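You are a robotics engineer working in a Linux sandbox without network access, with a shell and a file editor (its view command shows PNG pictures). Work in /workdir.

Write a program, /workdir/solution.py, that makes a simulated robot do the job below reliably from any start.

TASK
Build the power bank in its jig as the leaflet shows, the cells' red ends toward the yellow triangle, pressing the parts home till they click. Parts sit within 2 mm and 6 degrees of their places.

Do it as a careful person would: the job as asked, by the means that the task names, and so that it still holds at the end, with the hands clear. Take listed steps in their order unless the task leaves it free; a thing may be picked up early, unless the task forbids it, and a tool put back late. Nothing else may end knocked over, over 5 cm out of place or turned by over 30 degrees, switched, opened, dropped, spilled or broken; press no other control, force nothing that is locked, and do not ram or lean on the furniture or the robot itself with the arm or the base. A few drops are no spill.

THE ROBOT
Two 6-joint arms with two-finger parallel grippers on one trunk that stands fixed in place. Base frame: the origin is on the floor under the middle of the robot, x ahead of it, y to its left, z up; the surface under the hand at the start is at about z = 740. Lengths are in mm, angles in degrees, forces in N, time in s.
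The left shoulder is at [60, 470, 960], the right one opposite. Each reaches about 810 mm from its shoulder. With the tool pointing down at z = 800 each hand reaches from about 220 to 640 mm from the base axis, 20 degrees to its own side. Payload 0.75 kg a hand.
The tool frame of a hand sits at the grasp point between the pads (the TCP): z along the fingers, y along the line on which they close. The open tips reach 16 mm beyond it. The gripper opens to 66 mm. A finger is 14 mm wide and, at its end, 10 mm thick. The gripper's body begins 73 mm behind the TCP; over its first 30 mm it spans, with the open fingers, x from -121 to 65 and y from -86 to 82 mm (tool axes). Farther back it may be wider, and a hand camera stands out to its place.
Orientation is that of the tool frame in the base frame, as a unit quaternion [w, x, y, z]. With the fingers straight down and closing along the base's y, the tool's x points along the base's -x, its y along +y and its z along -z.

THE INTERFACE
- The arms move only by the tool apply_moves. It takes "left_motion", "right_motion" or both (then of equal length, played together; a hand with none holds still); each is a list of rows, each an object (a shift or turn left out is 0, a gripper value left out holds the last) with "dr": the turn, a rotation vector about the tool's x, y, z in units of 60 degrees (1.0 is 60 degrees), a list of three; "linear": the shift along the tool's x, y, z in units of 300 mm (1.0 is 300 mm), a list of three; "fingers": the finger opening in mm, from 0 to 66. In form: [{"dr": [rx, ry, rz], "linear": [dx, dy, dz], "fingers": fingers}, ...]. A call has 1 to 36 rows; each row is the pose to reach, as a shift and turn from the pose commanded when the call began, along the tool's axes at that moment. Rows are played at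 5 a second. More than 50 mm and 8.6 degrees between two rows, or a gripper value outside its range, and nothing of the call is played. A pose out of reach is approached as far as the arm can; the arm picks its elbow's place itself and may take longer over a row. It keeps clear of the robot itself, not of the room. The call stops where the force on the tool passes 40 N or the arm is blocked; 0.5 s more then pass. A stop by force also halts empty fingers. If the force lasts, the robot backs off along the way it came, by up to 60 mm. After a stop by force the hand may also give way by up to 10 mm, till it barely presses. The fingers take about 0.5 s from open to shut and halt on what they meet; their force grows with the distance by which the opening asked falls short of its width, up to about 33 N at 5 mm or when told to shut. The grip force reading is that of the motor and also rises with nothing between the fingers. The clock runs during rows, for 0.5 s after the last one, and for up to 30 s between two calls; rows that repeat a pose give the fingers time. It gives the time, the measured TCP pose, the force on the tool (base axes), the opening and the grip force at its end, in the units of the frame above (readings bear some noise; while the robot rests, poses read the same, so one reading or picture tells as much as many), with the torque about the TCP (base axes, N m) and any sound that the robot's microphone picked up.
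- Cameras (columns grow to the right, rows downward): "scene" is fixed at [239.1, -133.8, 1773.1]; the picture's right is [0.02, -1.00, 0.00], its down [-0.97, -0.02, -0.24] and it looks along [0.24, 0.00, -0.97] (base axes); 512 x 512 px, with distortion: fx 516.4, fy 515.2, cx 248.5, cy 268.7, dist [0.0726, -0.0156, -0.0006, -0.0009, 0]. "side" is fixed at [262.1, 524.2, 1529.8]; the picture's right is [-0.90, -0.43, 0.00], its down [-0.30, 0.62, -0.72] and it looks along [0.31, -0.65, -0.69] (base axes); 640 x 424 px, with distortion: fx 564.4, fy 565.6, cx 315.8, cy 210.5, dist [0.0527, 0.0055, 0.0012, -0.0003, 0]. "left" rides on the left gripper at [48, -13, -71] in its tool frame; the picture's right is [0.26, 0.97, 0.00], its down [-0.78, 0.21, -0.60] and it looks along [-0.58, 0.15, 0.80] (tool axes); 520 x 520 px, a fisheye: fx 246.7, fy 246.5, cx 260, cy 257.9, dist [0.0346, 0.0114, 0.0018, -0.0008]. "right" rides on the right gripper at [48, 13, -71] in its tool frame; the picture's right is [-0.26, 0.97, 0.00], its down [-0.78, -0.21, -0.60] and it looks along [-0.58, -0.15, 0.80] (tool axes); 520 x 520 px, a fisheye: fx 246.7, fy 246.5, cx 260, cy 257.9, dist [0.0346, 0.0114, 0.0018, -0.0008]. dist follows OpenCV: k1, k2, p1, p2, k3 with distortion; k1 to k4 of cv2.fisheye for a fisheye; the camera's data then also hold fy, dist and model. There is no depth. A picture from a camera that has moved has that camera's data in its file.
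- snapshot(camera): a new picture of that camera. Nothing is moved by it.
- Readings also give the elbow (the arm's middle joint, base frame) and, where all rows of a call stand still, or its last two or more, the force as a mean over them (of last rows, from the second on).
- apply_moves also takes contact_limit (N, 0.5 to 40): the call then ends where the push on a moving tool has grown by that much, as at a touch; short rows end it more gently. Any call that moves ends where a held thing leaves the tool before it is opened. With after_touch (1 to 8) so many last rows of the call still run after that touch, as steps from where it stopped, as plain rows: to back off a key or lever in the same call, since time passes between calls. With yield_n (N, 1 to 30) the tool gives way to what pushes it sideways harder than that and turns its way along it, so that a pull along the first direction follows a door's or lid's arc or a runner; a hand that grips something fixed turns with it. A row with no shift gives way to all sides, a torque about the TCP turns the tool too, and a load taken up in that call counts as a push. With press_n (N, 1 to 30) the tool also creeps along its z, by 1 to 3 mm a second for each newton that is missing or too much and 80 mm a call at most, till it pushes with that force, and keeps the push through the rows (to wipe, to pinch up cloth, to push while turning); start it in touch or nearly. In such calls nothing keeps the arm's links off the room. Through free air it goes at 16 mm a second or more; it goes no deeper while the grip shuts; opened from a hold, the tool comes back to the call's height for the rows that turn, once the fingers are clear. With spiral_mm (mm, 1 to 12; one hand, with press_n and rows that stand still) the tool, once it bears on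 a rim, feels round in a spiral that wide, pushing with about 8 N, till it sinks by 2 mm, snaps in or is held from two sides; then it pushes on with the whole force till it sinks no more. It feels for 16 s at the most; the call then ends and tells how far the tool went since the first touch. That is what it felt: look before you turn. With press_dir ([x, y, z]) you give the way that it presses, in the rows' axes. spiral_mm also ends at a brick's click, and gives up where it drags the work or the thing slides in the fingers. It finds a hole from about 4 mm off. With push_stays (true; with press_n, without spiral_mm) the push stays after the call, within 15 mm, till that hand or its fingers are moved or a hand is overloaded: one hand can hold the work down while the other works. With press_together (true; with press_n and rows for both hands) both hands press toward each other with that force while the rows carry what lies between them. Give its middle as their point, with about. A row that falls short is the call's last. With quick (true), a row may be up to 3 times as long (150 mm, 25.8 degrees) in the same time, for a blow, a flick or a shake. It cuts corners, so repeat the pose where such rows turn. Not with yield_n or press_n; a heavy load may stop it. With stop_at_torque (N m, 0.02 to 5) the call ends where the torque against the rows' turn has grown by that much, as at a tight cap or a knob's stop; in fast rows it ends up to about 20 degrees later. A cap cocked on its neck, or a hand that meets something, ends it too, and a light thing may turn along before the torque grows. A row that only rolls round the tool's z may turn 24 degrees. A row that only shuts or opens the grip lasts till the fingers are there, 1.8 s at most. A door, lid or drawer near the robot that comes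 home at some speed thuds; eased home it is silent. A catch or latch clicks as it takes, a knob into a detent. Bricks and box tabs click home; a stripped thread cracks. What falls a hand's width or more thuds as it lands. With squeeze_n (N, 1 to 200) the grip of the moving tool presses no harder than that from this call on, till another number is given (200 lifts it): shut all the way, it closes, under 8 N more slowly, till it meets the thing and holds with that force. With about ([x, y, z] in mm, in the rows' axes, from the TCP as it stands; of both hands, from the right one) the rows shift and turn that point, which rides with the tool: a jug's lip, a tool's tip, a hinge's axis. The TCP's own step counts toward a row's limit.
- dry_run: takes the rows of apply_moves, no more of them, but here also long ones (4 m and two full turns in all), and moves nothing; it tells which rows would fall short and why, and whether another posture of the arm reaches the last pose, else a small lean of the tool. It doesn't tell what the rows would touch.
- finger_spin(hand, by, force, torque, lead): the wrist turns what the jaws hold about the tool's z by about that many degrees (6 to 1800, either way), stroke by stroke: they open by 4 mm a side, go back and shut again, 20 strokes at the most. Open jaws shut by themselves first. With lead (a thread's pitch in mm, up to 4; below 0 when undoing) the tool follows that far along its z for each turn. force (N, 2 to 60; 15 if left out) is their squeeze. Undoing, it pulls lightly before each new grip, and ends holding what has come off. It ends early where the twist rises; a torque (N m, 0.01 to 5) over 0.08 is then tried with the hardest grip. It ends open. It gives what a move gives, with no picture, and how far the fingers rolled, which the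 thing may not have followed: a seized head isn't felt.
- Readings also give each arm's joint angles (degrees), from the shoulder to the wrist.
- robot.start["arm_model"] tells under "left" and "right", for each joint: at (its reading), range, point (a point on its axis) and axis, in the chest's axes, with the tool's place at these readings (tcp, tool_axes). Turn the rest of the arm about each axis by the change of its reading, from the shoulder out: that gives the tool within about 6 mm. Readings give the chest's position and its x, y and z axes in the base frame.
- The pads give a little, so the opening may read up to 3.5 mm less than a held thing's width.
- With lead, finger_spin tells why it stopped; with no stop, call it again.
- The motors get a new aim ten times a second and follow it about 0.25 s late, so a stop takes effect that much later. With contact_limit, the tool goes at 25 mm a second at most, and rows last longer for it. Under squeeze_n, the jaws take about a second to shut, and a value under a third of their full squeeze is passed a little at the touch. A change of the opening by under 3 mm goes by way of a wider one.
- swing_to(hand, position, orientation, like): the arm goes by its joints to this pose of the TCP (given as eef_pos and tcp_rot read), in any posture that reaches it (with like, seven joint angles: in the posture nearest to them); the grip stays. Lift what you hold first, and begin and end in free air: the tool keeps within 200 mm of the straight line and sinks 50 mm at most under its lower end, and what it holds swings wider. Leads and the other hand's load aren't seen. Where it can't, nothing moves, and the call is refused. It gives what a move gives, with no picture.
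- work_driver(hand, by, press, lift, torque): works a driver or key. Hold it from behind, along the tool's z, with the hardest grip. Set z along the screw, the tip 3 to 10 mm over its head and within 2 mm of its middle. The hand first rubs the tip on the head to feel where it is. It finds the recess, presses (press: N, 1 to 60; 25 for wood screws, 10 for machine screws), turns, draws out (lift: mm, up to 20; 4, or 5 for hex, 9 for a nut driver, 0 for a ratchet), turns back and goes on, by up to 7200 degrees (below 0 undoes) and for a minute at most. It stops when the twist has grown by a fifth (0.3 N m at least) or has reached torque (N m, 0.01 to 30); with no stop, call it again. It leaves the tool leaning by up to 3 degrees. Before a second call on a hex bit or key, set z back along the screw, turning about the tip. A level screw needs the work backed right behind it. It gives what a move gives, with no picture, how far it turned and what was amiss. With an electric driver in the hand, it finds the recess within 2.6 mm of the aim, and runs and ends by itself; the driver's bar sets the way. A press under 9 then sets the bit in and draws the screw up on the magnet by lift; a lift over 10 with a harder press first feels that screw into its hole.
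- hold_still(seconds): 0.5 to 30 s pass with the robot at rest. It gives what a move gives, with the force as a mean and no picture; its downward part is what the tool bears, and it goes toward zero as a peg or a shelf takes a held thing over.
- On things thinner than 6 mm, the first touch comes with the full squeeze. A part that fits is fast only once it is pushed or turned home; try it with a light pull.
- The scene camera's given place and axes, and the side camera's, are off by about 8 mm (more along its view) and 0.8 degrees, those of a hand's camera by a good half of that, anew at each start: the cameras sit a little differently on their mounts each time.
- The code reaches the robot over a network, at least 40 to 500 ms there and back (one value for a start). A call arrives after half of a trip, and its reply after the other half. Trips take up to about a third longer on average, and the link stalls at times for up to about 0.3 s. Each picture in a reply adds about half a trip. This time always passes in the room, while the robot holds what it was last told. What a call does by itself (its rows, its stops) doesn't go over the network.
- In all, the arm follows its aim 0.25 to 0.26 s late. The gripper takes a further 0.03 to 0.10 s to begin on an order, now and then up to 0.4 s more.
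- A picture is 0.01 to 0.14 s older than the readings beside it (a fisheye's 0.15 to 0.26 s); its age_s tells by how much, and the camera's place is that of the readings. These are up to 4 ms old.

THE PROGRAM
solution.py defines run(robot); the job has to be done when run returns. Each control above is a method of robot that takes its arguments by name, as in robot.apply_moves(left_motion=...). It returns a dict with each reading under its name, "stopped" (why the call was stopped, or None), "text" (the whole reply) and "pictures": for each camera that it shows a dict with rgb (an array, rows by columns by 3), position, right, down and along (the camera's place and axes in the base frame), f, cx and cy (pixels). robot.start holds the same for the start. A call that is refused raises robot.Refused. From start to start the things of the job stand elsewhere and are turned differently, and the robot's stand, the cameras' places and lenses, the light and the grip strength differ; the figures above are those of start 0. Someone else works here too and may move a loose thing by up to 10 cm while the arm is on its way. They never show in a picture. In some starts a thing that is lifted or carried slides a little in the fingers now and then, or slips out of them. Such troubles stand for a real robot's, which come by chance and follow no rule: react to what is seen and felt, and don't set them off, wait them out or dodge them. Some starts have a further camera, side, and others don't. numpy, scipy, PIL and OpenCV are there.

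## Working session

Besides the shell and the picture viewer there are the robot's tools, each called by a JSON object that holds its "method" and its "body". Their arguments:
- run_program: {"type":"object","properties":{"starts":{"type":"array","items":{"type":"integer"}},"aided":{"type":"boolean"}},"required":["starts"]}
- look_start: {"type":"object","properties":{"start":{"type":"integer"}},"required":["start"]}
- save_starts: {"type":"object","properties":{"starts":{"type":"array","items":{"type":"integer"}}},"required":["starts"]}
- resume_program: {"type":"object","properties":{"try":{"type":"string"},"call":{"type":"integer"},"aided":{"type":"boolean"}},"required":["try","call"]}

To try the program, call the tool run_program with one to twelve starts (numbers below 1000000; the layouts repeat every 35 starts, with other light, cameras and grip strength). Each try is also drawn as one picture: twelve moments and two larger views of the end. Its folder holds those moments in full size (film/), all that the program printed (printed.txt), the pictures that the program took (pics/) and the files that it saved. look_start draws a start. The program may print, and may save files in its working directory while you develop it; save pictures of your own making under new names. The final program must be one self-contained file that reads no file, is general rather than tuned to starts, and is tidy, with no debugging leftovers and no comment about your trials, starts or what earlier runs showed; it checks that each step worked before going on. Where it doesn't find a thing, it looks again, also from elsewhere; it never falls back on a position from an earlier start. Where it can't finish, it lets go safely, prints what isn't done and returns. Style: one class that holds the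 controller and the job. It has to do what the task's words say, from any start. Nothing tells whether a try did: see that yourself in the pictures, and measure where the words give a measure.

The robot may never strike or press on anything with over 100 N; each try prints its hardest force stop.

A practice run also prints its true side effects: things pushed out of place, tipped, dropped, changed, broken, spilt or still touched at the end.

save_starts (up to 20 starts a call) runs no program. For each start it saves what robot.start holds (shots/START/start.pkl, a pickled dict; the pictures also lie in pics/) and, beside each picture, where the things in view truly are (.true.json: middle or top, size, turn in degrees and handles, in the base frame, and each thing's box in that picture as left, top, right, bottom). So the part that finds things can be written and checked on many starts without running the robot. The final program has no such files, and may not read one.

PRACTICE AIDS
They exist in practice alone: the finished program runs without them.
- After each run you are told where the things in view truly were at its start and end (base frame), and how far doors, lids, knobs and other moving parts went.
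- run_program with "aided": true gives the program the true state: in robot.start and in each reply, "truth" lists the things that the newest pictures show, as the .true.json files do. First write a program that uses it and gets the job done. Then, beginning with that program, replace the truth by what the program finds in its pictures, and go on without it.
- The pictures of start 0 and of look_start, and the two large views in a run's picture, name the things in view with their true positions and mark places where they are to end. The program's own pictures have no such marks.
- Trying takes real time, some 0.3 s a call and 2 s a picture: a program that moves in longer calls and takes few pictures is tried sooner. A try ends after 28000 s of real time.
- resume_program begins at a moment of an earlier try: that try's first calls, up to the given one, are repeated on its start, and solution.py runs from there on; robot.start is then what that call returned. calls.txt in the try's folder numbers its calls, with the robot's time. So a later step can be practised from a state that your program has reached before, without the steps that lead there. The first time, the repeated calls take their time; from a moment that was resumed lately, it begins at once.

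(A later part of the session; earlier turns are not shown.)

View /workdir/v/b.png

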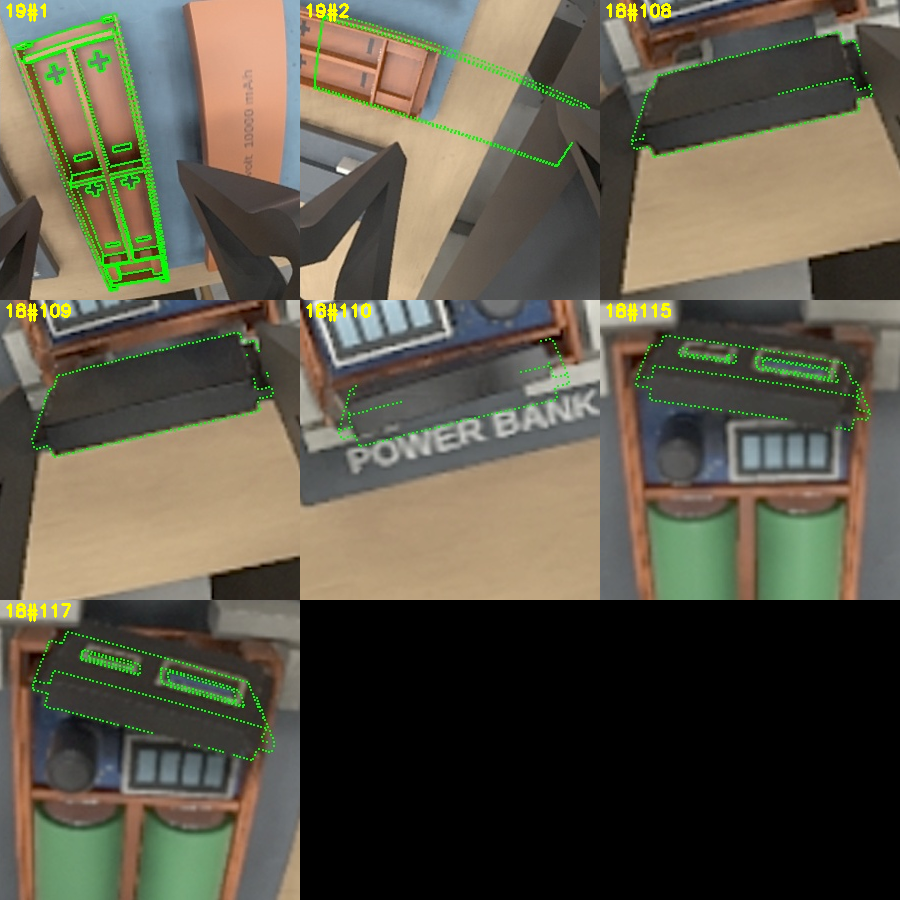

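```bash
cd /workdir && for s in 11 17 18 26 6 7 8 9 10 12 13; do echo "== $s: $(grep STEP runs/038_start$s/log.txt | awk '{printf "%s ", $2}')"; grep -E "RECOVER|SLID|roll_free|turning|turn_over|put_aside" runs/038_start$s/log.txt | grep -v "taken in its seat\|RECOVER None\|upper shell does not go" | sed -E 's/ +/ /g; s/\[.*SLID/SLID/; s/the commanded.*//' | cut -c1-100 | awk '{k=$0; sub(/^ ?[0-9]+ [0-9]+ /,"",k); if(k!=p)print; p=k}' | head -16; done
```

```text
== 11: 546 642 808 966 1102 1272 1425 1483 1646 1802 1894 2491 
 175 610 held 0.14 1337 gap 47.1 SLID (366.1 198.6 784.5 h0.4 up1.00) TRUE(366 199 785 h0 t1) #24
 292 903 held 0.41 192 gap 17.4 SLID (407.1 210.9 789.3 h1.0 up1.00) TRUE(410 212 784 h0 t2) #51
 449 1314 RECOVER the left arm was stopped: stopped in row 6 (left hand): the held thing left the to
 685 1948 put_aside
 915 2535 held 0.83 60 gap 15.8 SLID (314.0 -32.8 765.0 h3.1 up0.95) TRUE(312 -33 764 h0 t12) #164
 915 2535 put_aside
== 17: 438 508 593 710 808 941 1034 1117 1209 1307 1402 1682 
 193 653 RECOVER the cell does not go in
 261 840 roll_free True
== 18: 409 484 586 727 795 944 1043 1127 1272 1427 
 292 828 held 0.16 189 gap 17.3 SLID (458.7 31.8 794.1 h1.7 up0.96) TRUE(458 38 787 h-14 t42) #51
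 294 833 held 0.24 176 gap 17.3 SLID (449.8 31.5 788.0 h0.8 up0.96) TRUE(456 38 784 h-6 t34) #52
 294 833 put_aside
 602 1676 RECOVER the left arm was stopped: stopped in row 5 (left hand): the held thing left the to
 636 1805 RECOVER the port panel lies where the hands cannot take it
== 26: 535 618 815 987 1351 1528 1641 1711 1907 2152 
 188 660 RECOVER the left arm was stopped: stopped in row 7 (left hand): the held thing left the too
 347 1114 RECOVER the left arm was stopped: stopped in row 4 (left hand): the held thing left the to
 374 1197 RECOVER the left arm was stopped: stopped in row 5 (left hand): the held thing left the to
 442 1404 held 0.19 230 gap 17.5 SLID (323.3 -64.4 763.0 h-119.7 up0.99) TRUE(320 -66 763 h-118 t19)
 671 2083 RECOVER the torch panel is not where it was
 715 2247 RECOVER the port panel is not where it was
== 6: 419 495 579 721 846 981 1092 1151 1369 1530 1717 2187 
 378 1044 RECOVER the charge board is not where it was
 444 1219 RECOVER the button is not where it was
 612 1667 RECOVER the port panel is not where it was
 708 1948 put_aside
 863 2298 held 0.71 78 gap 16.5 SLID (291.0 211.5 791.4 h1.4 up1.00) TRUE(296 206 793 h-180 t1) #152
 875 2331 RECOVER the window does not go in
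== 7: 371 446 576 743 857 959 1061 1186 1486 1662 1833 2227 
 203 590 RECOVER the cell is not where it was
 284 789 held 0.18 197 gap 17.2 SLID (332.5 90.4 788.9 h0.9 up0.99) TRUE(341 90 787 h0 t9) #51
 287 799 held 0.24 225 gap 17.2 SLID (427.1 -28.1 763.5 h90.2 up1.00) TRUE(432 -29 763 h90 t3) #52
 584 1544 held 0.64 80 gap 4.7 SLID (566.5 16.1 764.1 h-117.8 up1.00) TRUE(570 15 765 h-118 t1) #96
 675 1778 RECOVER the port panel is not where it was
 706 1870 put_aside
 915 2348 RECOVER the window does not go in
== 8: 395 463 613 754 921 1073 1163 1251 1328 1431 2569 2669 
 276 781 RECOVER the right arm was stopped: stopped in row 7 (right hand): the held thing left the t
 613 1679 turning 2.911421290306706 52.42412919901842
 657 1830 RECOVER the fingers do not get around the port panel
 664 1844 turning 4.894983680548426 52.43153718782659
 692 1948 turning 6.5938288283052655 27.05531474401613
 710 2019 RECOVER the fingers do not get around the port panel
 760 2168 held 0.46 198 gap 38.2 SLID (455.7 -0.9 764.8 h-89.9 up-0.18) TRUE(459 -2 762 h-91 t91) #1
 958 2708 held 0.67 76 gap 16.2 SLID (311.8 -29.4 763.2 h0.9 up0.94) TRUE(315 -31 762 h0 t4) #188
 958 2708 put_aside
== 9: 471 599 754 896 1034 1166 1255 1338 1542 1732 1954 2019 
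 152 518 RECOVER the left arm was stopped: stopped in row 7 (left hand): the held thing left the too
 518 1455 held 0.55 21 gap 8.0 SLID (297.2 189.9 782.8 h89.8 up0.98) TRUE(296 188 785 h-164 t3) #103
 522 1464 held 0.35 26 gap 8.0 SLID (295.8 188.4 785.1 h60.4 up0.98) TRUE(294 188 786 h166 t8) #105
 526 1473 held 0.34 25 gap 8.0 SLID (297.1 189.9 783.2 h89.5 up0.98) TRUE(296 188 786 h-165 t4) #107
 530 1486 held 0.69 28 gap 8.0 SLID (298.0 189.5 795.8 h-149.7 up0.99) TRUE(297 189 797 h-45 t6) #10
 673 1898 RECOVER the port panel is not where it was
== 10: 420 502 653 796 889 972 1050 1181 1286 1454 1656 1985 
 556 1599 RECOVER the port panel is not where it was
 642 1868 turn_over
== 12: 491 576 728 828 987 1127 1226 1273 1426 1808 1987 2139 
 602 1740 RECOVER the torch panel is not where it was
== 13: 393 472 565 666 754 900 990 1168 1262 1443 1566 1698 
 261 793 roll_free True
 419 1210 held 0.79 38 gap 8.2 SLID (551.0 20.2 760.0 h-52.7 up0.99) TRUE(551 28 762 h-114 t1) #69
```

```bash
cd /workdir && ./lg 038 26 705 760 | grep -v "push" | cut -c1-160; ./lg 038 26 665 675 | cut -c1-160;  ./lg 038 6 605 620 | cut -c1-160
```

```text
 705 2207 release (341.6 -32.7 755.0 h119.7) seat (279.2 199.8 770.8 h0.7) gap 5.0 [-1.1 -6.8 11.2]
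 709 2213 refit port panel 0.59 87 [0.27 0.16 -0.07 -0.03 -0.02 -0.54] (341.9 -32.6 754.2 h119.5) TRUE(340 -35 754 h119) #130
 709 2213 locate port panel at [342. -33.] 0.59 m29 (342.2 -32.5 754.0 h119.5) TRUE(340 -35 754 h119) #131 8.8s
 709 2213 plan port panel left w6 g0.0 take 0.7 lean 0 gap 15 leave 2.8 lean 0 rise 4.9 SEAT 0.3s
 715 2247 refit port panel 0.49 112 [-1.01 -1.17 -0.02 0.01 0.01 0.05] (340.9 -33.7 754.3 h119.5) TRUE(340 -35 754 h119) #132
 715 2247 locate port panel at [341. -34.] 0.60 m49 (345.6 -23.9 763.1 h-98.6 up0.41) TRUE(340 -35 754 h119) #133 8.4s
 715 2247 RECOVER the port panel is not where it was
 722 2272 locate port panel at [346. -24.] 0.45 m38 (340.7 -33.9 753.6 h-60.5) TRUE(340 -35 754 h119) #134 8.9s
 725 2290 overview scene
 731 2313 locate port panel at [243. 11.] 0.13 m-41 (196.6 -18.1 749.7 h-176.1) TRUE(340 -35 754 h119) #135 9.0s
 736 2335 locate port panel at [268. 9.] 0.16 m-35 (247.2 20.3 769.2 h-117.7 up-0.00) TRUE(340 -35 754 h119) #136 9.3s
 748 2388 locate port panel at [411. 180.] 0.18 m-5 (368.8 170.4 749.0 h-109.5) TRUE(340 -35 754 h119) #137 10.2s
 748 2388 plan port panel left w6 g0.0 take 0.7 lean 0 gap 15 leave 2.8 lean 0 rise 4.9 SEAT 0.2s
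 750 2403 refit port panel 0.50 99 [0.46 0.59 -0.09 -0. 0. 0.11] (341.2 -33.3 754.2 h-60.4) TRUE(340 -35 754 h119) #138
 750 2403 locate port panel at [341. -33.] 0.62 m25 (341.1 -33.5 753.8 h119.5) TRUE(340 -35 754 h119) #139 8.1s
 752 2414 refit port panel 0.43 231 [0.06 -0.77 -0. -0.01 0.01 0.05] (341.2 -34.1 754.3 h-60.3) TRUE(340 -35 754 h119) #140
 752 2414 locate port panel at [341. -34.] 0.51 m39 (341.3 -34.1 754.4 h119.7) TRUE(340 -35 754 h119) #141 7.8s
 752 2414 ground 0.00 calls 0
 754 2431 settle 2 [0.2 -0.58 0.42]
 757 2435 held 0.33 91 gap 4.9 [0.01 -0.15 0.11 0.25 -0.03 -0.23] (342.0 -32.8 770.3 h-60.1) TRUE(341 -34 771 h119 t3) #142
 759 2441 held 0.30 99 gap 4.9 [-0.15 -0.03 0.02 0.14 0.03 0.17] (279.6 200.2 792.2 h0.4) TRUE(280 201 793 h-180 t2) #143
 666 2076 wiggle [0.25 1.74 1.05] -> [0.57 -0.89 -2.46] [4.2 -3.3 8.4]
 667 2077 release (449.3 199.7 778.1 h0.8) seat (448.7 200.7 773.0 h0.6) gap 5.2 [-9.8 6.7 6.4]
 671 2083 refit torch panel 0.43 145 [-1.03 -0.78 0.61 0.33 -0.98 0.96] (447.6 201.0 775.4 h1.6) TRUE(449 199 776 h0 t15) #123
 671 2083 locate torch panel at [448. 201.] 0.56 m40 (447.1 200.1 782.7 h2.7 up0.99) TRUE(449 199 776 h0 t15) #124 8.8s
 671 2083 RECOVER the torch panel is not where it was
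 607 1660 wiggle [1. -0.35 0.95] -> [-0.96 0.81 -3.21] [0.8 -2.6 4.6]
 608 1662 release (273.8 204.9 774.9 h0.9) seat (274.2 204.6 772.2 h0.8) gap 5.2 [1. -0.1 5.8]
 612 1667 refit port panel 0.36 139 [-0.48 0.66 0.02 -0. 1.26 -1.22] (274.4 205.6 774.3 h-0.5) TRUE(279 200 773 h0) #121
 612 1667 locate port panel at [274. 206.] 0.55 m22 (276.9 204.9 781.5 h152.2 up-0.39) TRUE(279 200 773 h0) #122 8.4s
 612 1667 RECOVER the port panel is not where it was
 619 1691 locate port panel at [277. 205.] 0.66 m77 (274.6 205.2 772.7 h0.6) TRUE(279 200 773 h0) #123 12.4s
```

```bash
cd /workdir && cat src/d_vision.py
```

```text
# --------------------------------------------------------------------- vision

OPPONENT = np.array([[0.3, 0.3, 0.3], [0.9, -0.9, 0.0], [0.5, 0.5, -1.0]], np.float32)
BLOOM = 0.5  # pixels by which bright areas may seem to swell


def camera_pose(picture):
    left, _, right = np.linalg.svd(np.array([picture[k] for k in ("right", "down", "along")], float).T)
    pose = shift(*picture["position"])
    pose[:3, :3] = left @ right
    return pose


def view_of(picture):
    """A picture with its lens and the pose of its camera."""
    rgb = np.ascontiguousarray(picture["rgb"][..., :3])
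    return Record(rgb=rgb, tones=rgb.astype(np.float32) @ OPPONENT.T, pose=camera_pose(picture),
                  fisheye=picture.get("model") == "fisheye",
                  dist=np.r_[picture.get("dist", []), np.zeros(5)][:5],
                  focal=np.array([picture["f"], picture.get("fy", picture["f"])], float),
                  centre=np.array([picture["cx"], picture["cy"]], float),
                  usable=np.ones(rgb.shape[:2], np.uint8), novelty=np.ones(rgb.shape[:2], np.float32), fingers=[])


def project(view, points):
    """The pixels of points in the base frame."""
    local = (points - view.pose[:3, 3]) @ view.pose[:3, :3]
    k = view.dist
    if view.fisheye:
        radius = np.hypot(local[..., 0], local[..., 1]) + 1e-9
        angle = np.arctan2(radius, local[..., 2])
        square = np.minimum(angle * angle, 2.5)
        bent = angle * (1 + square * (k[0] + square * (k[1] + square * (k[2] + square * k[3]))))
        flat = local[..., :2] * (bent / radius)[..., None]
    else:
        depth = np.maximum(local[..., 2], 1.0)
        x, y = local[..., 0] / depth, local[..., 1] / depth
        square = np.minimum(x * x + y * y, 1.5)
        scale = 1 + square * (k[0] + square * (k[1] + square * k[4]))
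        flat = np.stack([x * scale + 2 * k[2] * x * y + k[3] * (square + 2 * x * x),
                         y * scale + k[2] * (square + 2 * y * y) + 2 * k[3] * x * y], -1)
    return flat * view.focal + view.centre


def sample(image, pixels, mode=cv2.INTER_LINEAR):
    """An image's values at a two-dimensional array of pixels."""
    return cv2.remap(image, pixels.astype(np.float32), None, mode)


def in_sight(view, pixels):
    return sample(view.usable, pixels[None], cv2.INTER_NEAREST)[0] > 0


def body(model, pose, barred=False):
    """A model in a pose; no part is sought on a barred body."""
    return Record(model=model, pose=pose, barred=barred)


def cast(bodies, origin, rays, favoured=0):
    """The depth, shaded colour and index of the body that each ray meets first, and how squarely it does.

    So many of the first bodies are seen even where they have sunk a little into the others.
    """
    depth = np.full(len(rays), np.inf)
    colour = np.zeros((len(rays), 3))
    owner, square = np.full(len(rays), -1), np.ones(len(rays))
    for index, thing in enumerate(bodies):
        model, rot = thing.model, thing.pose[:3, :3]
        start, along = (origin - thing.pose[:3, 3]) @ rot, rays @ rot + 1e-9
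        first, second = (model.low - start) / along, (model.high - start) / along
        enter, leave = np.minimum(first, second).max(1), np.maximum(first, second).min(1)
        near = np.flatnonzero((enter <= leave + 1e-3) & (leave > 0) & (enter < depth))
        height = (model.planes[:, :3] @ start + model.planes[:, 3]).astype(np.float32)[:, None]
        for begin in range(0, len(near), 2000):
            chosen = near[begin:begin + 2000]
            slope = model.planes[:, :3] @ along[chosen].T.astype(np.float32)
            slope[slope == 0] = 1e-9
            reach = -height / slope
            entries = np.where(slope < 0, reach, np.float32(-1))
            enter = np.maximum.reduceat(entries, model.starts)
            leave = np.minimum.reduceat(np.where(slope > 0, reach, np.float32(1e9)), model.starts)
            enter = np.where((enter < leave) & (enter > 0), enter, np.inf)
            solid, enter = enter.argmin(0), enter.min(0) + 1.5 * (index >= favoured > 0)
            hit = enter < depth[chosen]
            face = (entries[:, hit] * (model.owners[:, None] == solid[hit])).argmax(0)
            light = 0.62 + 0.38 * np.clip(model.planes[face, :3] @ rot[2], -0.3, 1)
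            chosen = chosen[hit]
            depth[chosen], owner[chosen], square[chosen] = enter[hit], index, -slope[face, hit]
            colour[chosen] = model.colours[face] * light[:, None]
    return depth, colour, owner, square


def outline(view, group, others, spacing=3.0):
    """Points on the visible edges of a group of bodies, with the contrast expected there.

    A face seen at a glancing angle mirrors what lies behind it.
    """
    origin = view.pose[:3, 3]
    points, tangents = [], []
    for thing in group:
        edges = thing.model.edges @ thing.pose[:3, :3].T
        first, last = edges[:, 0] + thing.pose[:3, 3], edges[:, 1] + thing.pose[:3, 3]
        facing = np.einsum("ijk,ik->ij", edges[:, 2:], origin - first) > 0
        crease = np.einsum("ij,ij->i", edges[:, 2], edges[:, 3]) < 0.85
        drawn = (facing[:, 0] != facing[:, 1]) | (crease & facing[:, 0])
        first, last = first[drawn], last[drawn]
        length = np.linalg.norm(project(view, last) - project(view, first), axis=1)
        count = np.where(length > 0.8, np.clip(np.round(length / spacing), 1, 70), 0).astype(int)
        edge = np.repeat(np.arange(len(count)), count)
        part = (np.arange(len(edge)) - np.repeat(np.cumsum(count) - count, count) + 0.5) / count[edge]
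        points.append(first[edge] + part[:, None] * (last - first)[edge])
        tangents.append(unit(last - first)[edge])
    points, tangents = np.vstack(points), np.vstack(tangents)
    if len(points):
        seen = in_sight(view, project(view, points))
        points, tangents = points[seen], tangents[seen]
    bodies = group + others + view.fingers
    distance = np.linalg.norm(points - origin, axis=1)
    rays = (points - origin) / distance[:, None]
    aside = unit(np.cross(rays, tangents)) / view.focal[0]
    seen = cast(bodies, origin, rays, len(group))[0] > distance - 0.15
    points, tangents, rays, aside = points[seen], tangents[seen], rays[seen], aside[seen]
    rays = np.vstack([rays + 0.8 * aside, rays - 0.8 * aside])
    _, colour, owner, square = cast(bodies, origin, rays, len(group))
    glancing = (square < 0.5) & (owner < len(group))
    gloss = (1 - square[glancing, None]) ** 4
    mirrored = cast(others, origin, rays[glancing])[1]
    colour[glancing] = np.sqrt((1 - gloss) * colour[glancing] ** 2 + gloss * mirrored ** 2)
    colour, owner = colour.reshape(2, -1, 3), owner.reshape(2, -1)
    contrast = (colour[0] - colour[1]) @ OPPONENT.T
    strength = np.linalg.norm(contrast, axis=1)
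    keep = (strength > 7) & (owner >= 0).all(0) & (owner < len(group)).any(0)
    return Record(points=points[keep], tangents=tangents[keep], contrast=unit(contrast[keep]),
                  weight=np.minimum(strength[keep] / 45, 1.0), view=view)


def edge_normals(edges, motion):
    """The pixels of moved edge points and the directions across their edges."""
    view = edges.view
    points, tangents = apply(motion, edges.points), edges.tangents @ motion[:3, :3].T
    pixels = project(view, points)
    along = unit(project(view, points + 0.1 * tangents) - pixels)
    return pixels, along, np.stack([-along[:, 1], along[:, 0]], 1)


def edge_response(change, contrast):
    """How well changes of tone agree with the expected contrast, from 0 to 1."""
    agreed = np.maximum((change * contrast).sum(-1), 0)
    return agreed * agreed / ((np.linalg.norm(change, axis=-1) + 1e-3) * (agreed + 14))


def probe(edges, motion, reach):
    """For each edge point, the three best edges in the picture within reach pixels."""
    pixels, along, across = edge_normals(edges, motion)
    steps = np.arange(-2 * reach - 3, 2 * reach + 4) / 2
    line = pixels[:, None] + steps[:, None] * across[:, None]
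    profile = sum(sample(edges.view.tones, line + side * along[:, None]) for side in (-1, 0, 1)) / 3
    change = (profile[:, 4:] + profile[:, 3:-1] - profile[:, 1:-3] - profile[:, :-4]) / 1.5
    slope = (change * edges.contrast[:, None]).sum(-1)
    before, middle, after = slope[:, :-2], slope[:, 1:-1], slope[:, 2:]
    quality = edge_response(change, edges.contrast[:, None])[:, 1:-1]
    quality = quality * ((middle >= before) & (middle > after) & (middle > 3))
    place = steps[3:-3] + 0.25 * (after - before) / np.maximum(2 * middle - before - after, 1e-6)
    best = np.argsort(-quality, axis=1)[:, :3]
    return Record(pixels=pixels, across=across, place=np.take_along_axis(place, best, 1),
                  quality=np.take_along_axis(quality, best, 1))


def best_slide(edges, reach):
    """The shift in the base frame, across the line of sight, that best lays edges on the picture."""
    view = edges.view
    pick = np.unique(np.linspace(0, len(edges.points) - 1, 220).astype(int))
    points, weight = edges.points[pick], edges.weight[pick]
    pixels, _, across = (values[pick] for values in edge_normals(edges, np.eye(4)))
    middle = np.average(points, 0, np.linalg.norm(points - view.pose[:3, 3], axis=1) ** -2)
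    sight = middle - view.pose[:3, 3]
    size = np.linalg.norm(sight) / view.focal[0]
    first = unit(np.cross(sight, view.pose[:3, 1]))
    axes = np.array([first, unit(np.cross(sight, first))]) * size
    flow = np.stack([project(view, points + axis) - pixels for axis in axes], 1)
    stride = max(1.0, reach / size / 18)
    steps = np.arange(-reach / size, reach / size + 1e-6, stride)
    grid = np.array([step for step in product(steps, steps) if np.hypot(*step) <= reach / size] or [(0, 0)])
    moved = pixels[:, None] + grid @ flow
    aside = (0.7 + 0.6 * stride) * across[:, None]
    change = sample(view.tones, moved + aside) - sample(view.tones, moved - aside)
    score = weight @ edge_response(change, edges.contrast[pick, None])
    score *= 1 - 0.1 * (grid ** 2).sum(1) * (size / reach) ** 2
    return grid[score.argmax()] @ axes


def edge_slopes(edges, motion, across, handle):
    """How far each point moves across its edge for the six motions of the handle frame."""
    points = apply(motion, edges.points)
    pixels = project(edges.view, points)
    gradient = np.stack([((project(edges.view, points + 0.05 * axis) - pixels) * across).sum(1) / 0.05
                         for axis in handle[:3, :3].T], 1)
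    return np.hstack([gradient, np.cross(apply(inverse(handle), points), gradient)])


def matches(found, offset, width):
    """The distance to the likeliest edge of each point, and the trust it deserves."""
    errors = found.place - offset[:, None]
    trust = found.quality / (1 + (errors / width) ** 2) ** 2
    best = trust.argmax(1)[:, None]
    return np.take_along_axis(errors, best, 1)[:, 0], np.take_along_axis(trust, best, 1)[:, 0]


def fit(views, group, others, handle, sigma, search=0.0, reaches=(6, 3, 2), start=None, rigid=False):
    """Moves a group of bodies onto its edges in the views.

    The motion is sought in the frame handle, where sigma tells how far it may be expected
    to go. search is how far to look for the group first; with rigid, the others go along.
    The result holds the motion, the share of the edges that was found, and what the
    pictures alone tell about the motion.
    """
    def motion_of(values):
        return handle @ twist(values) @ inverse(handle)

    def traced(values):
        moved = [body(thing.model, motion_of(values) @ thing.pose) for thing in group + others]
        sets = [outline(view, moved[:len(group)], moved[len(group):] if rigid else others) for view in views]
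        return [edges for edges in sets if len(edges.points) >= 8], inverse(motion_of(values))

    step = np.zeros(6) if start is None else np.array(start, float)
    result = Record(motion=np.eye(4), step=step, score=0.0, count=0, handle=handle,
                    information=np.zeros((6, 6)), pull=np.zeros(6))
    sets, back = traced(step)
    if sets and search:
        step[:3] += best_slide(sets[-1], search) @ handle[:3, :3]
        sets, back = traced(step)
    for stage, reach in enumerate(reaches):
        if stage == len(reaches) - 1 and stage:
            sets, back = traced(step)
        if not sets:
            return result
        found = [probe(edges, motion_of(step) @ back, reach) for edges in sets]
        for width in (0.7 * reach, 0.5 * reach, 0.4 * reach, 0.35 * reach):
            information, pull, agreed, total = np.zeros((6, 6)), np.zeros(6), 0.0, 0.0
            motion = motion_of(step) @ back
            for edges, hits in zip(sets, found):
                offset = ((project(edges.view, apply(motion, edges.points)) - hits.pixels) * hits.across).sum(1)
                errors, trust = matches(hits, offset, width)
                slopes = edge_slopes(edges, motion, hits.across, shift(*(handle[:3, :3] @ step[:3])) @ handle)
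                weight = trust * edges.weight / (0.3 + 0.5 * width ** 2)
                swelling = weight * edges.contrast[:, 0] / np.sqrt(weight @ edges.contrast[:, 0] ** 2 + BLOOM ** -2)
                information += slopes.T @ (slopes * weight[:, None]) - np.outer(swelling @ slopes, swelling @ slopes)
                pull += slopes.T @ (weight * errors) - swelling @ slopes * (swelling @ errors)
                agreed += edges.weight @ np.minimum(matches(hits, offset, 1.5)[1] / 0.6, 1)
                total += edges.weight.sum()
            step = step + np.linalg.solve(information + np.diag(sigma ** -2.0), pull - step / sigma ** 2)
    result.motion, result.step, result.score, result.count = motion_of(step), step, agreed / total, total
    result.information, result.pull = information, step / sigma ** 2
    return result
```

```bash
cd /workdir && cat > t11.py <<'EOF'
import json,glob,numpy as np
R=[json.loads(l) for f in sorted(glob.glob('runs/029_start*/pecks.jsonl')) for l in open(f)]
for v in range(4):
    print('variant',v)
    for r in R:
        if r['part']=='upper shell' and r['v']==v:print('  ',r['start'],r['k'],r['o'],'e',np.round(r['e'],1).tolist(),'mid',r['mid'] and np.round(r['mid'],1)[[0,1,2,5]].tolist(),'fz',r['f'][2],r['heard'] or '', 'pitch',r['d'] and r['d'][4])
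EOF
./py t11.py | cut -c1-150
```

```text
variant 0
   0 1 [0.0, 0.0] e [-0.4, -0.2, -1.2, -0.3, 0.1, 0.1] mid None fz 3.8  pitch -0.04
   0 0 [0.0, 0.0] e [0.3, 0.0, 0.4, 0.2, -0.1, -0.3] mid None fz 3.7  pitch None
   1 3 [-0.0, 0.0] e [-0.2, -0.9, -2.0, -0.4, 0.2, -0.2] mid None fz 3.2  pitch -1.98
   1 7 [-0.41, -0.39] e [-1.8, -0.1, -0.9, -0.2, 0.2, 0.2] mid None fz 4.4  pitch -3.35
   10 1 [-0.0, -0.0] e [-1.5, 0.2, -1.0, 0.2, 0.2, 0.1] mid None fz 5.2  pitch -2.77
   10 5 [0.46, 0.05] e [0.4, -1.2, 4.9, -0.4, -0.2, 0.5] mid None fz 12.0  pitch 0.54
   10 0 [0.0, -0.0] e [1.4, 0.3, 0.4, -0.0, -0.2, 0.2] mid None fz 4.9  pitch None
   12 1 [-0.0, 0.0] e [-0.1, -2.2, 4.9, -0.5, -0.5, -0.1] mid None fz 12.3  pitch 0.3
   12 5 [-0.63, 0.31] e [0.1, 0.3, 0.7, -0.0, -0.1, -0.0] mid None fz 5.3 snap pitch -2.43
   12 0 [0.0, 0.0] e [-0.6, 0.5, -0.8, 0.0, 0.1, 0.0] mid None fz 5.3  pitch None
   3 0 [0.0, -0.0] e [-0.4, 1.1, -0.2, -0.2, -0.3, 0.2] mid None fz 5.9  pitch -2.5
   3 0 [-0.0, 0.0] e [-0.4, 1.1, -0.6, 0.1, 0.1, 0.1] mid None fz 3.3  pitch None
   31 2 [0.0, -0.0] e [1.0, -0.3, 1.8, 0.1, -0.1, -0.1] mid None fz 8.9  pitch 3.14
   31 0 [-0.0, -0.0] e [2.2, 0.0, 3.2, -0.3, -0.4, 0.1] mid None fz 8.0  pitch 2.91
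   31 0 [-0.0, 0.0] e [-0.3, 0.3, -1.3, 0.2, 0.2, -0.0] mid None fz 3.4  pitch None
   6 3 [-0.0, 0.0] e [0.1, -0.4, 1.1, -0.2, -0.2, -0.2] mid None fz 7.5  pitch -2.67
   6 7 [-0.16, -0.5] e [-0.8, -0.4, -0.4, 0.0, 0.0, -0.1] mid None fz 4.1  pitch -1.23
   6 11 [-0.5, 0.74] e [0.2, -1.2, 4.5, -0.6, -0.4, -0.0] mid None fz 10.3  pitch 0.21
   6 0 [-0.0, 0.0] e [-0.8, 0.5, -0.9, 0.3, 0.0, -0.0] mid None fz 4.5  pitch None
   8 2 [-0.0, -0.0] e [1.0, -1.1, 4.4, -0.4, -0.4, 0.2] mid None fz 13.7  pitch 0.41
   8 0 [0.0, -0.0] e [1.8, -0.7, 5.5, -0.4, -0.5, 0.1] mid None fz 12.6  pitch 0.56
   9 3 [-0.0, -0.0] e [-0.6, 0.5, -0.8, 0.1, 0.2, -0.2] mid None fz 5.5  pitch -0.05
variant 1
   0 3 [0.0, 0.0] e [2.1, 1.8, 4.2, 0.3, -0.6, 0.2] mid None fz 5.7  pitch 3.08
   1 2 [-0.0, -0.0] e [0.7, -0.3, 0.2, -0.2, -0.0, -0.0] mid None fz 2.3  pitch -2.36
   1 6 [0.07, -0.49] e [0.6, 0.6, 1.0, 0.1, 0.1, -0.0] mid None fz 2.6 pop pitch -2.16
   10 2 [-0.0, -0.0] e [-0.2, 0.6, -0.8, 0.1, -0.2, 0.2] mid None fz 5.5  pitch -2.59
   10 6 [-0.77, -0.18] e [-4.4, 1.1, -1.7, 0.5, 0.3, -0.4] mid None fz 5.9  pitch -1.9
   12 3 [-0.0, -0.0] e [-0.7, 1.4, 1.3, 0.0, -0.1, 0.2] mid None fz 7.5  pitch -3.03
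   3 1 [0.0, 0.0] e [-0.5, 1.7, 0.4, 0.1, 0.1, 0.3] mid None fz 5.4 pop pitch -2.78
   31 0 [0.0, 0.0] e [1.9, -0.9, 2.2, 0.0, -0.4, -0.2] mid None fz 8.3  pitch 3.32
   6 0 [0.0, -0.0] e [0.3, -0.1, 0.3, -0.2, 0.0, -0.5] mid None fz 9.0  pitch 2.84
   6 4 [-0.38, 0.73] e [-1.3, 0.1, -0.2, -0.1, 0.2, 0.2] mid None fz 8.1  pitch -3.03
   6 8 [-0.62, 0.43] e [0.7, -1.4, 4.0, -0.6, -0.3, 0.2] mid None fz 11.8  pitch 0.01
   8 1 [0.0, 0.0] e [-0.9, -0.6, 0.3, -0.2, -0.0, 0.0] mid None fz 5.9  pitch -3.06
   8 5 [0.21, -0.09] e [1.6, 0.4, 1.4, -0.0, -0.3, -0.0] mid None fz 8.2  pitch 2.81
   9 1 [0.0, 0.0] e [0.5, 0.3, -0.7, 0.1, -0.2, -0.1] mid None fz 4.1 pop pitch 0.28
   9 5 [0.43, 0.03] e [-0.8, 0.7, -1.0, 0.1, -0.0, -0.0] mid None fz 5.4 pop pitch 0.94
variant 2
   0 0 [0.0, 0.0] e [-1.4, -0.6, -0.9, -0.4, -0.1, -0.1] mid [-0.2, 1.3, 2.6, 0.0] fz 2.7 pop, pop pitch -2.27
   0 4 [0.58, 0.77] e [1.1, 1.2, 3.8, 0.3, -0.2, -0.1] mid [1.7, 2.3, 2.6, 0.2] fz 5.7  pitch 3.71
   1 1 [-0.0, -0.0] e [1.0, -0.5, -2.2, -0.3, 0.0, -0.1] mid [-0.3, -0.9, 0.3, -0.0] fz 3.5  pitch -1.6
   1 5 [0.21, 0.5] e [1.7, 1.1, 4.1, -0.1, -0.4, 0.4] mid [0.5, 1.5, 2.9, -0.2] fz 8.7  pitch 0.31
   10 0 [0.0, -0.0] e [0.1, 0.2, -1.1, 0.2, -0.0, -0.1] mid [0.5, -1.5, 2.8, -0.2] fz 4.0 pop pitch 1.18
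   10 4 [0.2, -0.4] e [0.7, 0.4, -0.7, 0.1, 0.1, -0.0] mid [0.8, -0.9, 1.8, 0.2] fz 4.6  pitch 0.91
   12 0 [0.0, -0.0] e [-0.3, 0.0, -1.0, -0.1, -0.4, 0.0] mid [-0.7, 0.3, 0.7, -0.2] fz 5.4 pop pitch 1.6
   12 4 [-0.57, 0.03] e [-1.0, 0.6, -0.3, -0.1, -0.0, 0.0] mid [-0.6, -0.3, 1.8, 0.0] fz 3.1  pitch -1.08
   3 2 [0.0, 0.0] e [-1.6, -0.7, -0.1, 0.1, 0.2, -0.5] mid [-0.4, 0.9, 1.6, 0.3] fz 5.2  pitch -3.23
   31 1 [0.0, 0.0] e [0.7, -0.1, 2.3, -0.1, -0.0, -0.0] mid [0.9, -0.2, 2.1, -0.1] fz 8.1  pitch None
   6 1 [0.0, 0.0] e [-0.4, -0.6, -0.2, -0.2, 0.2, 0.1] mid [1.4, 0.2, 2.2, -0.0] fz 5.5 snap pitch 2.26
   6 5 [-0.66, 0.37] e [-0.0, 0.5, 0.5, -0.2, -0.0, -0.4] mid [-0.6, 0.1, 2.3, 0.1] fz 6.7  pitch 2.83
   6 9 [0.31, -0.06] e [-0.7, 0.4, -0.1, 0.0, 0.3, -0.2] mid [0.8, -0.4, 2.6, 0.3] fz 4.1  pitch 0.36
   8 0 [-0.0, -0.0] e [-0.9, 0.4, -0.3, 0.2, 0.0, -0.6] mid [0.6, -0.6, 2.2, 0.2] fz 3.7  pitch 3.02
   8 4 [-0.09, 0.21] e [-0.6, 0.1, 0.5, -0.1, -0.2, -0.1] mid [-0.6, -0.1, 0.8, 0.1] fz 7.3  pitch 3.18
   8 1 [-0.0, -0.0] e [-0.2, -0.2, -0.2, 0.2, -0.4, 0.0] mid [-0.4, -0.1, 1.6, -0.1] fz 4.8  pitch None
   9 0 [0.0, 0.0] e [-1.2, 0.3, -1.1, -0.2, 0.5, 0.3] mid [0.5, 0.6, -0.4, -0.3] fz 5.3 pop pitch 1.22
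   9 4 [0.54, -0.3] e [0.1, -0.4, -0.5, -0.0, -0.1, 0.1] mid [1.0, -0.7, 0.8, -0.1] fz 3.3  pitch 1.64
variant 3
   0 2 [-0.0, 0.0] e [0.9, 1.1, 4.7, 0.2, -0.2, 0.1] mid None fz 6.2 snap pitch 2.9
   1 0 [0.0, -0.0] e [-0.2, -0.2, -0.3, -0.4, -0.0, -0.2] mid None fz 4.5  pitch 0.1
   1 4 [-0.11, 0.59] e [-0.4, 2.4, 5.2, 0.2, -0.1, 0.2] mid None fz 7.7  pitch 0.2
   10 3 [0.0, -0.0] e [0.2, 0.1, 0.6, 0.1, 0.0, -0.2] mid None fz 5.4  pitch -2.17
   10 7 [-0.43, -0.09] e [-0.9, 0.8, 1.0, -0.1, -0.0, 0.1] mid None fz 5.2  pitch -2.31
   12 2 [0.0, 0.0] e [-0.7, -0.4, 1.8, -0.0, -0.0, -0.0] mid None fz 6.5  pitch -2.81
   31 1 [-0.0, 0.0] e [1.1, -0.6, 2.2, -0.0, -0.2, 0.1] mid None fz 9.1  pitch 3.09
   6 2 [-0.0, 0.0] e [1.0, -1.2, 4.4, -0.2, -0.2, 0.0] mid None fz 17.6  pitch 0.15
   6 6 [-0.48, 0.73] e [0.8, -1.1, 5.0, -0.5, -0.1, 0.4] mid None fz 15.0  pitch 0.05
   6 10 [0.14, 0.75] e [1.3, -0.4, 4.3, -0.5, -0.4, 0.2] mid None fz 16.3  pitch 0.41
   8 3 [0.0, -0.0] e [-0.0, -0.7, 1.8, -0.3, -0.1, -0.1] mid None fz 7.3  pitch 2.54
   9 2 [0.0, 0.0] e [0.4, -0.0, 1.6, 0.1, -0.2, 0.1] mid None fz 8.9 snap pitch 2.97
```

```bash
cd /workdir && ./lg 038 13 404 445 | cut -c1-170; ./lg 038 13 355 374 | cut -c1-170; cat lib/dev.py | head -40
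```

```text
 404 1168 pressed indicator -0.4 TRUE(295 58 774 h-1)
 404 1168 MENDED given_up 1
 404 1168 STEP 7 button cpu 180 mem 227
 404 1168 plan button left w9 g0.0 take 7.1 lean 32 gap 25 leave 7.1 lean 32 rise 0.0 (array([268., -12., 748.]), 0, 'up1.0') 4.2s
 406 1177 refit button 0.82 47 [-1.3 0.58 -0.07 -0. -0.01 0.66] (548.8 19.5 747.4 h157.6) TRUE(551 25 747 h-114) #66
 408 1180 refit button 0.76 95 [0.08 -0.14 -0.15 -0. -0.01 0.26] (548.8 19.4 747.4 h157.8) TRUE(551 25 747 h-114) #67
 412 1191 ground -1.12 calls 4
 412 1191 refit button 0.88 83 [0.69 -0.7 -0.04 -0. -0. 0.06] (549.5 18.7 746.3 h157.9) TRUE(551 25 747 h-114) #68
 416 1206 settle 4 [-0.64 0.06 0.05]
 419 1210 held 0.79 38 gap 8.2 [-0.31 0.04 1.62 -0.63 -9.64 1.24] SLID (551.0 20.2 760.0 h-52.7 up0.99) TRUE(551 28 762 h-114 t1) #69
 419 1210 plan button left w9 g0.0 take - leave 7.0 lean 22 rise 0.0 SEAT 3.0s
 422 1221 held 0.58 24 gap 8.2 [-0.07 0.04 -0.05 -0.04 0.12 0.04] (296.1 35.4 797.6 h-90.8) TRUE(296 39 799 h-177 t10) #70
 424 1224 held 0.67 34 gap 8.2 [0.04 -0.05 0.08 -0.02 0.01 0.02] (295.1 35.1 784.7 h-90.8) TRUE(295 39 786 h-177 t10) #71
 427 1237 settle 3 [0.37 -0.24 -0.53]
 428 1240 release (295.6 34.8 777.1 h-91.0) seat (295.0 35.0 776.3 h-0.8) gap 8.2 [-1.3 1.9 5.5]
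 432 1245 refit button 0.76 36 [0.34 0.2 -0.76 0.02 -0.14 -0.01] (295.5 35.4 776.9 h-1.0) TRUE(296 39 778 h-177) #72
 434 1255 settle 1 [0.39 -0.36 0.88]
 [436] snap
 436 1260 push left 2.1666666666666665 [0.07 -0.3 0.71] [-1.9 2.1 6.]
 437 1262 pressed button 0.7 clicked TRUE(296 38 778 h-173)
 437 1262 DONE button TRUE(296 38 778 h-173) clicks 6
 437 1262 STEP 8 torch panel cpu 197 mem 227
 437 1262 plan torch panel right w38.7 g3.0 take 4.0 lean 24 gap 54.7 leave 4.0 lean 24 rise 0.0 (array([254., 118., 749.]), 120, 'up1.0') 0.7s
 442 1277 refit torch panel 0.74 104 [-2.03 0.02 -0.16 -0. -0.02 -0.23] (687.5 -329.2 749.1 h15.2) TRUE(695 -322 749 h16) #73
 444 1279 refit torch panel 0.72 228 [0.23 0.2 -0.69 0.01 -0.02 0.21] (687.7 -329.0 748.6 h15.4) TRUE(695 -322 749 h16) #74
 355 1039 DONE indicator TRUE(295 57 776 h0) clicks 5
 355 1039 MEND 1
 355 1039 lift indicator
 363 1069 settle 3 [-0.4 -0.3 0.11]
 374 1097 settle 1 [-0.56 0.05 -0.19]
# development harness: builds the namespace from src/, logs calls and views
import glob,pickle,time,sys,os
SRC=''.join(open(f).read() for f in sorted(glob.glob('/workdir/src/*.py')))
exec(compile(SRC,'/workdir/v/built.py','exec'));open('/workdir/v/built.py','w').write(SRC)
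np.set_printoptions(precision=2,suppress=True,linewidth=200)
def six(T):return untwist(T)*[1,1,1,1/DEG,1/DEG,1/DEG]
def draw(view,bodies,others=(),c=None,span=None,n=560,gamma=.65,dots=True):
    e=outline(view,list(bodies),list(others),1.5);px=project(view,e.points)
    if c is None and len(px): x0,y0=np.maximum(px.min(0)-12,0).astype(int);s=int(np.ptp(px,axis=0).max()+24)
    elif c is None: x0=y0=0;s=520
    else: s=span;x0,y0=(project(view,np.array(c,float))-s/2).astype(int)
    k=n/s;im=cv2.warpAffine(np.ascontiguousarray(view.rgb[...,::-1]),np.array([[k,0,-x0*k],[0,k,-y0*k]],float),(n,n),flags=cv2.INTER_CUBIC)
    im=(255*(im/255.)**gamma).astype(np.uint8)
    for p in px if dots else []:
        u,v=np.round((p-[x0,y0])*k).astype(int)
        if 0<=u<n-1 and 0<=v<n-1:im[v:v+2,u:u+2]=(0,255,0)
    return im
class Spy:
    def __init__(s,robot):s.r=robot;s.start=robot.start;s.Refused=robot.Refused;s.n=0;s.keys=set();s.last=robot.start;s.truth=robot.start.get('truth')
    def __getattr__(s,k):
        f=getattr(s.r,k)
        def g(**kw):
            r=f(**kw);s.n+=1;s.last=r
            if r.get('truth') is not None:s.truth=r['truth']
            extra=[l for l in r.get('text','').split('\n') if l and not l.startswith(('clock','left','right','chest'))]
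            new=set(r)-s.keys;s.keys|=new
            
            if extra and k!='snapshot':print('  [%d %s]'%(s.n,k),' | '.join(extra)[:400])
            return r
        return g
def true_things(robot):
    t=robot.truth;return t['things'] if isinstance(t,dict) else t
TRUE_NAME={'cell':'lithium cell','indicator':'charge indicator','button':'power button','window':'indicator window'}
def shot_things(s):
    import json
    th={}
    for f in glob.glob(f'/workdir/shots/{s%35}/pics/*.true.json'):
        for t in json.load(open(f))['things']: th[(t['name'],tuple(t['centre']))]=t
    return list(th.values())
```

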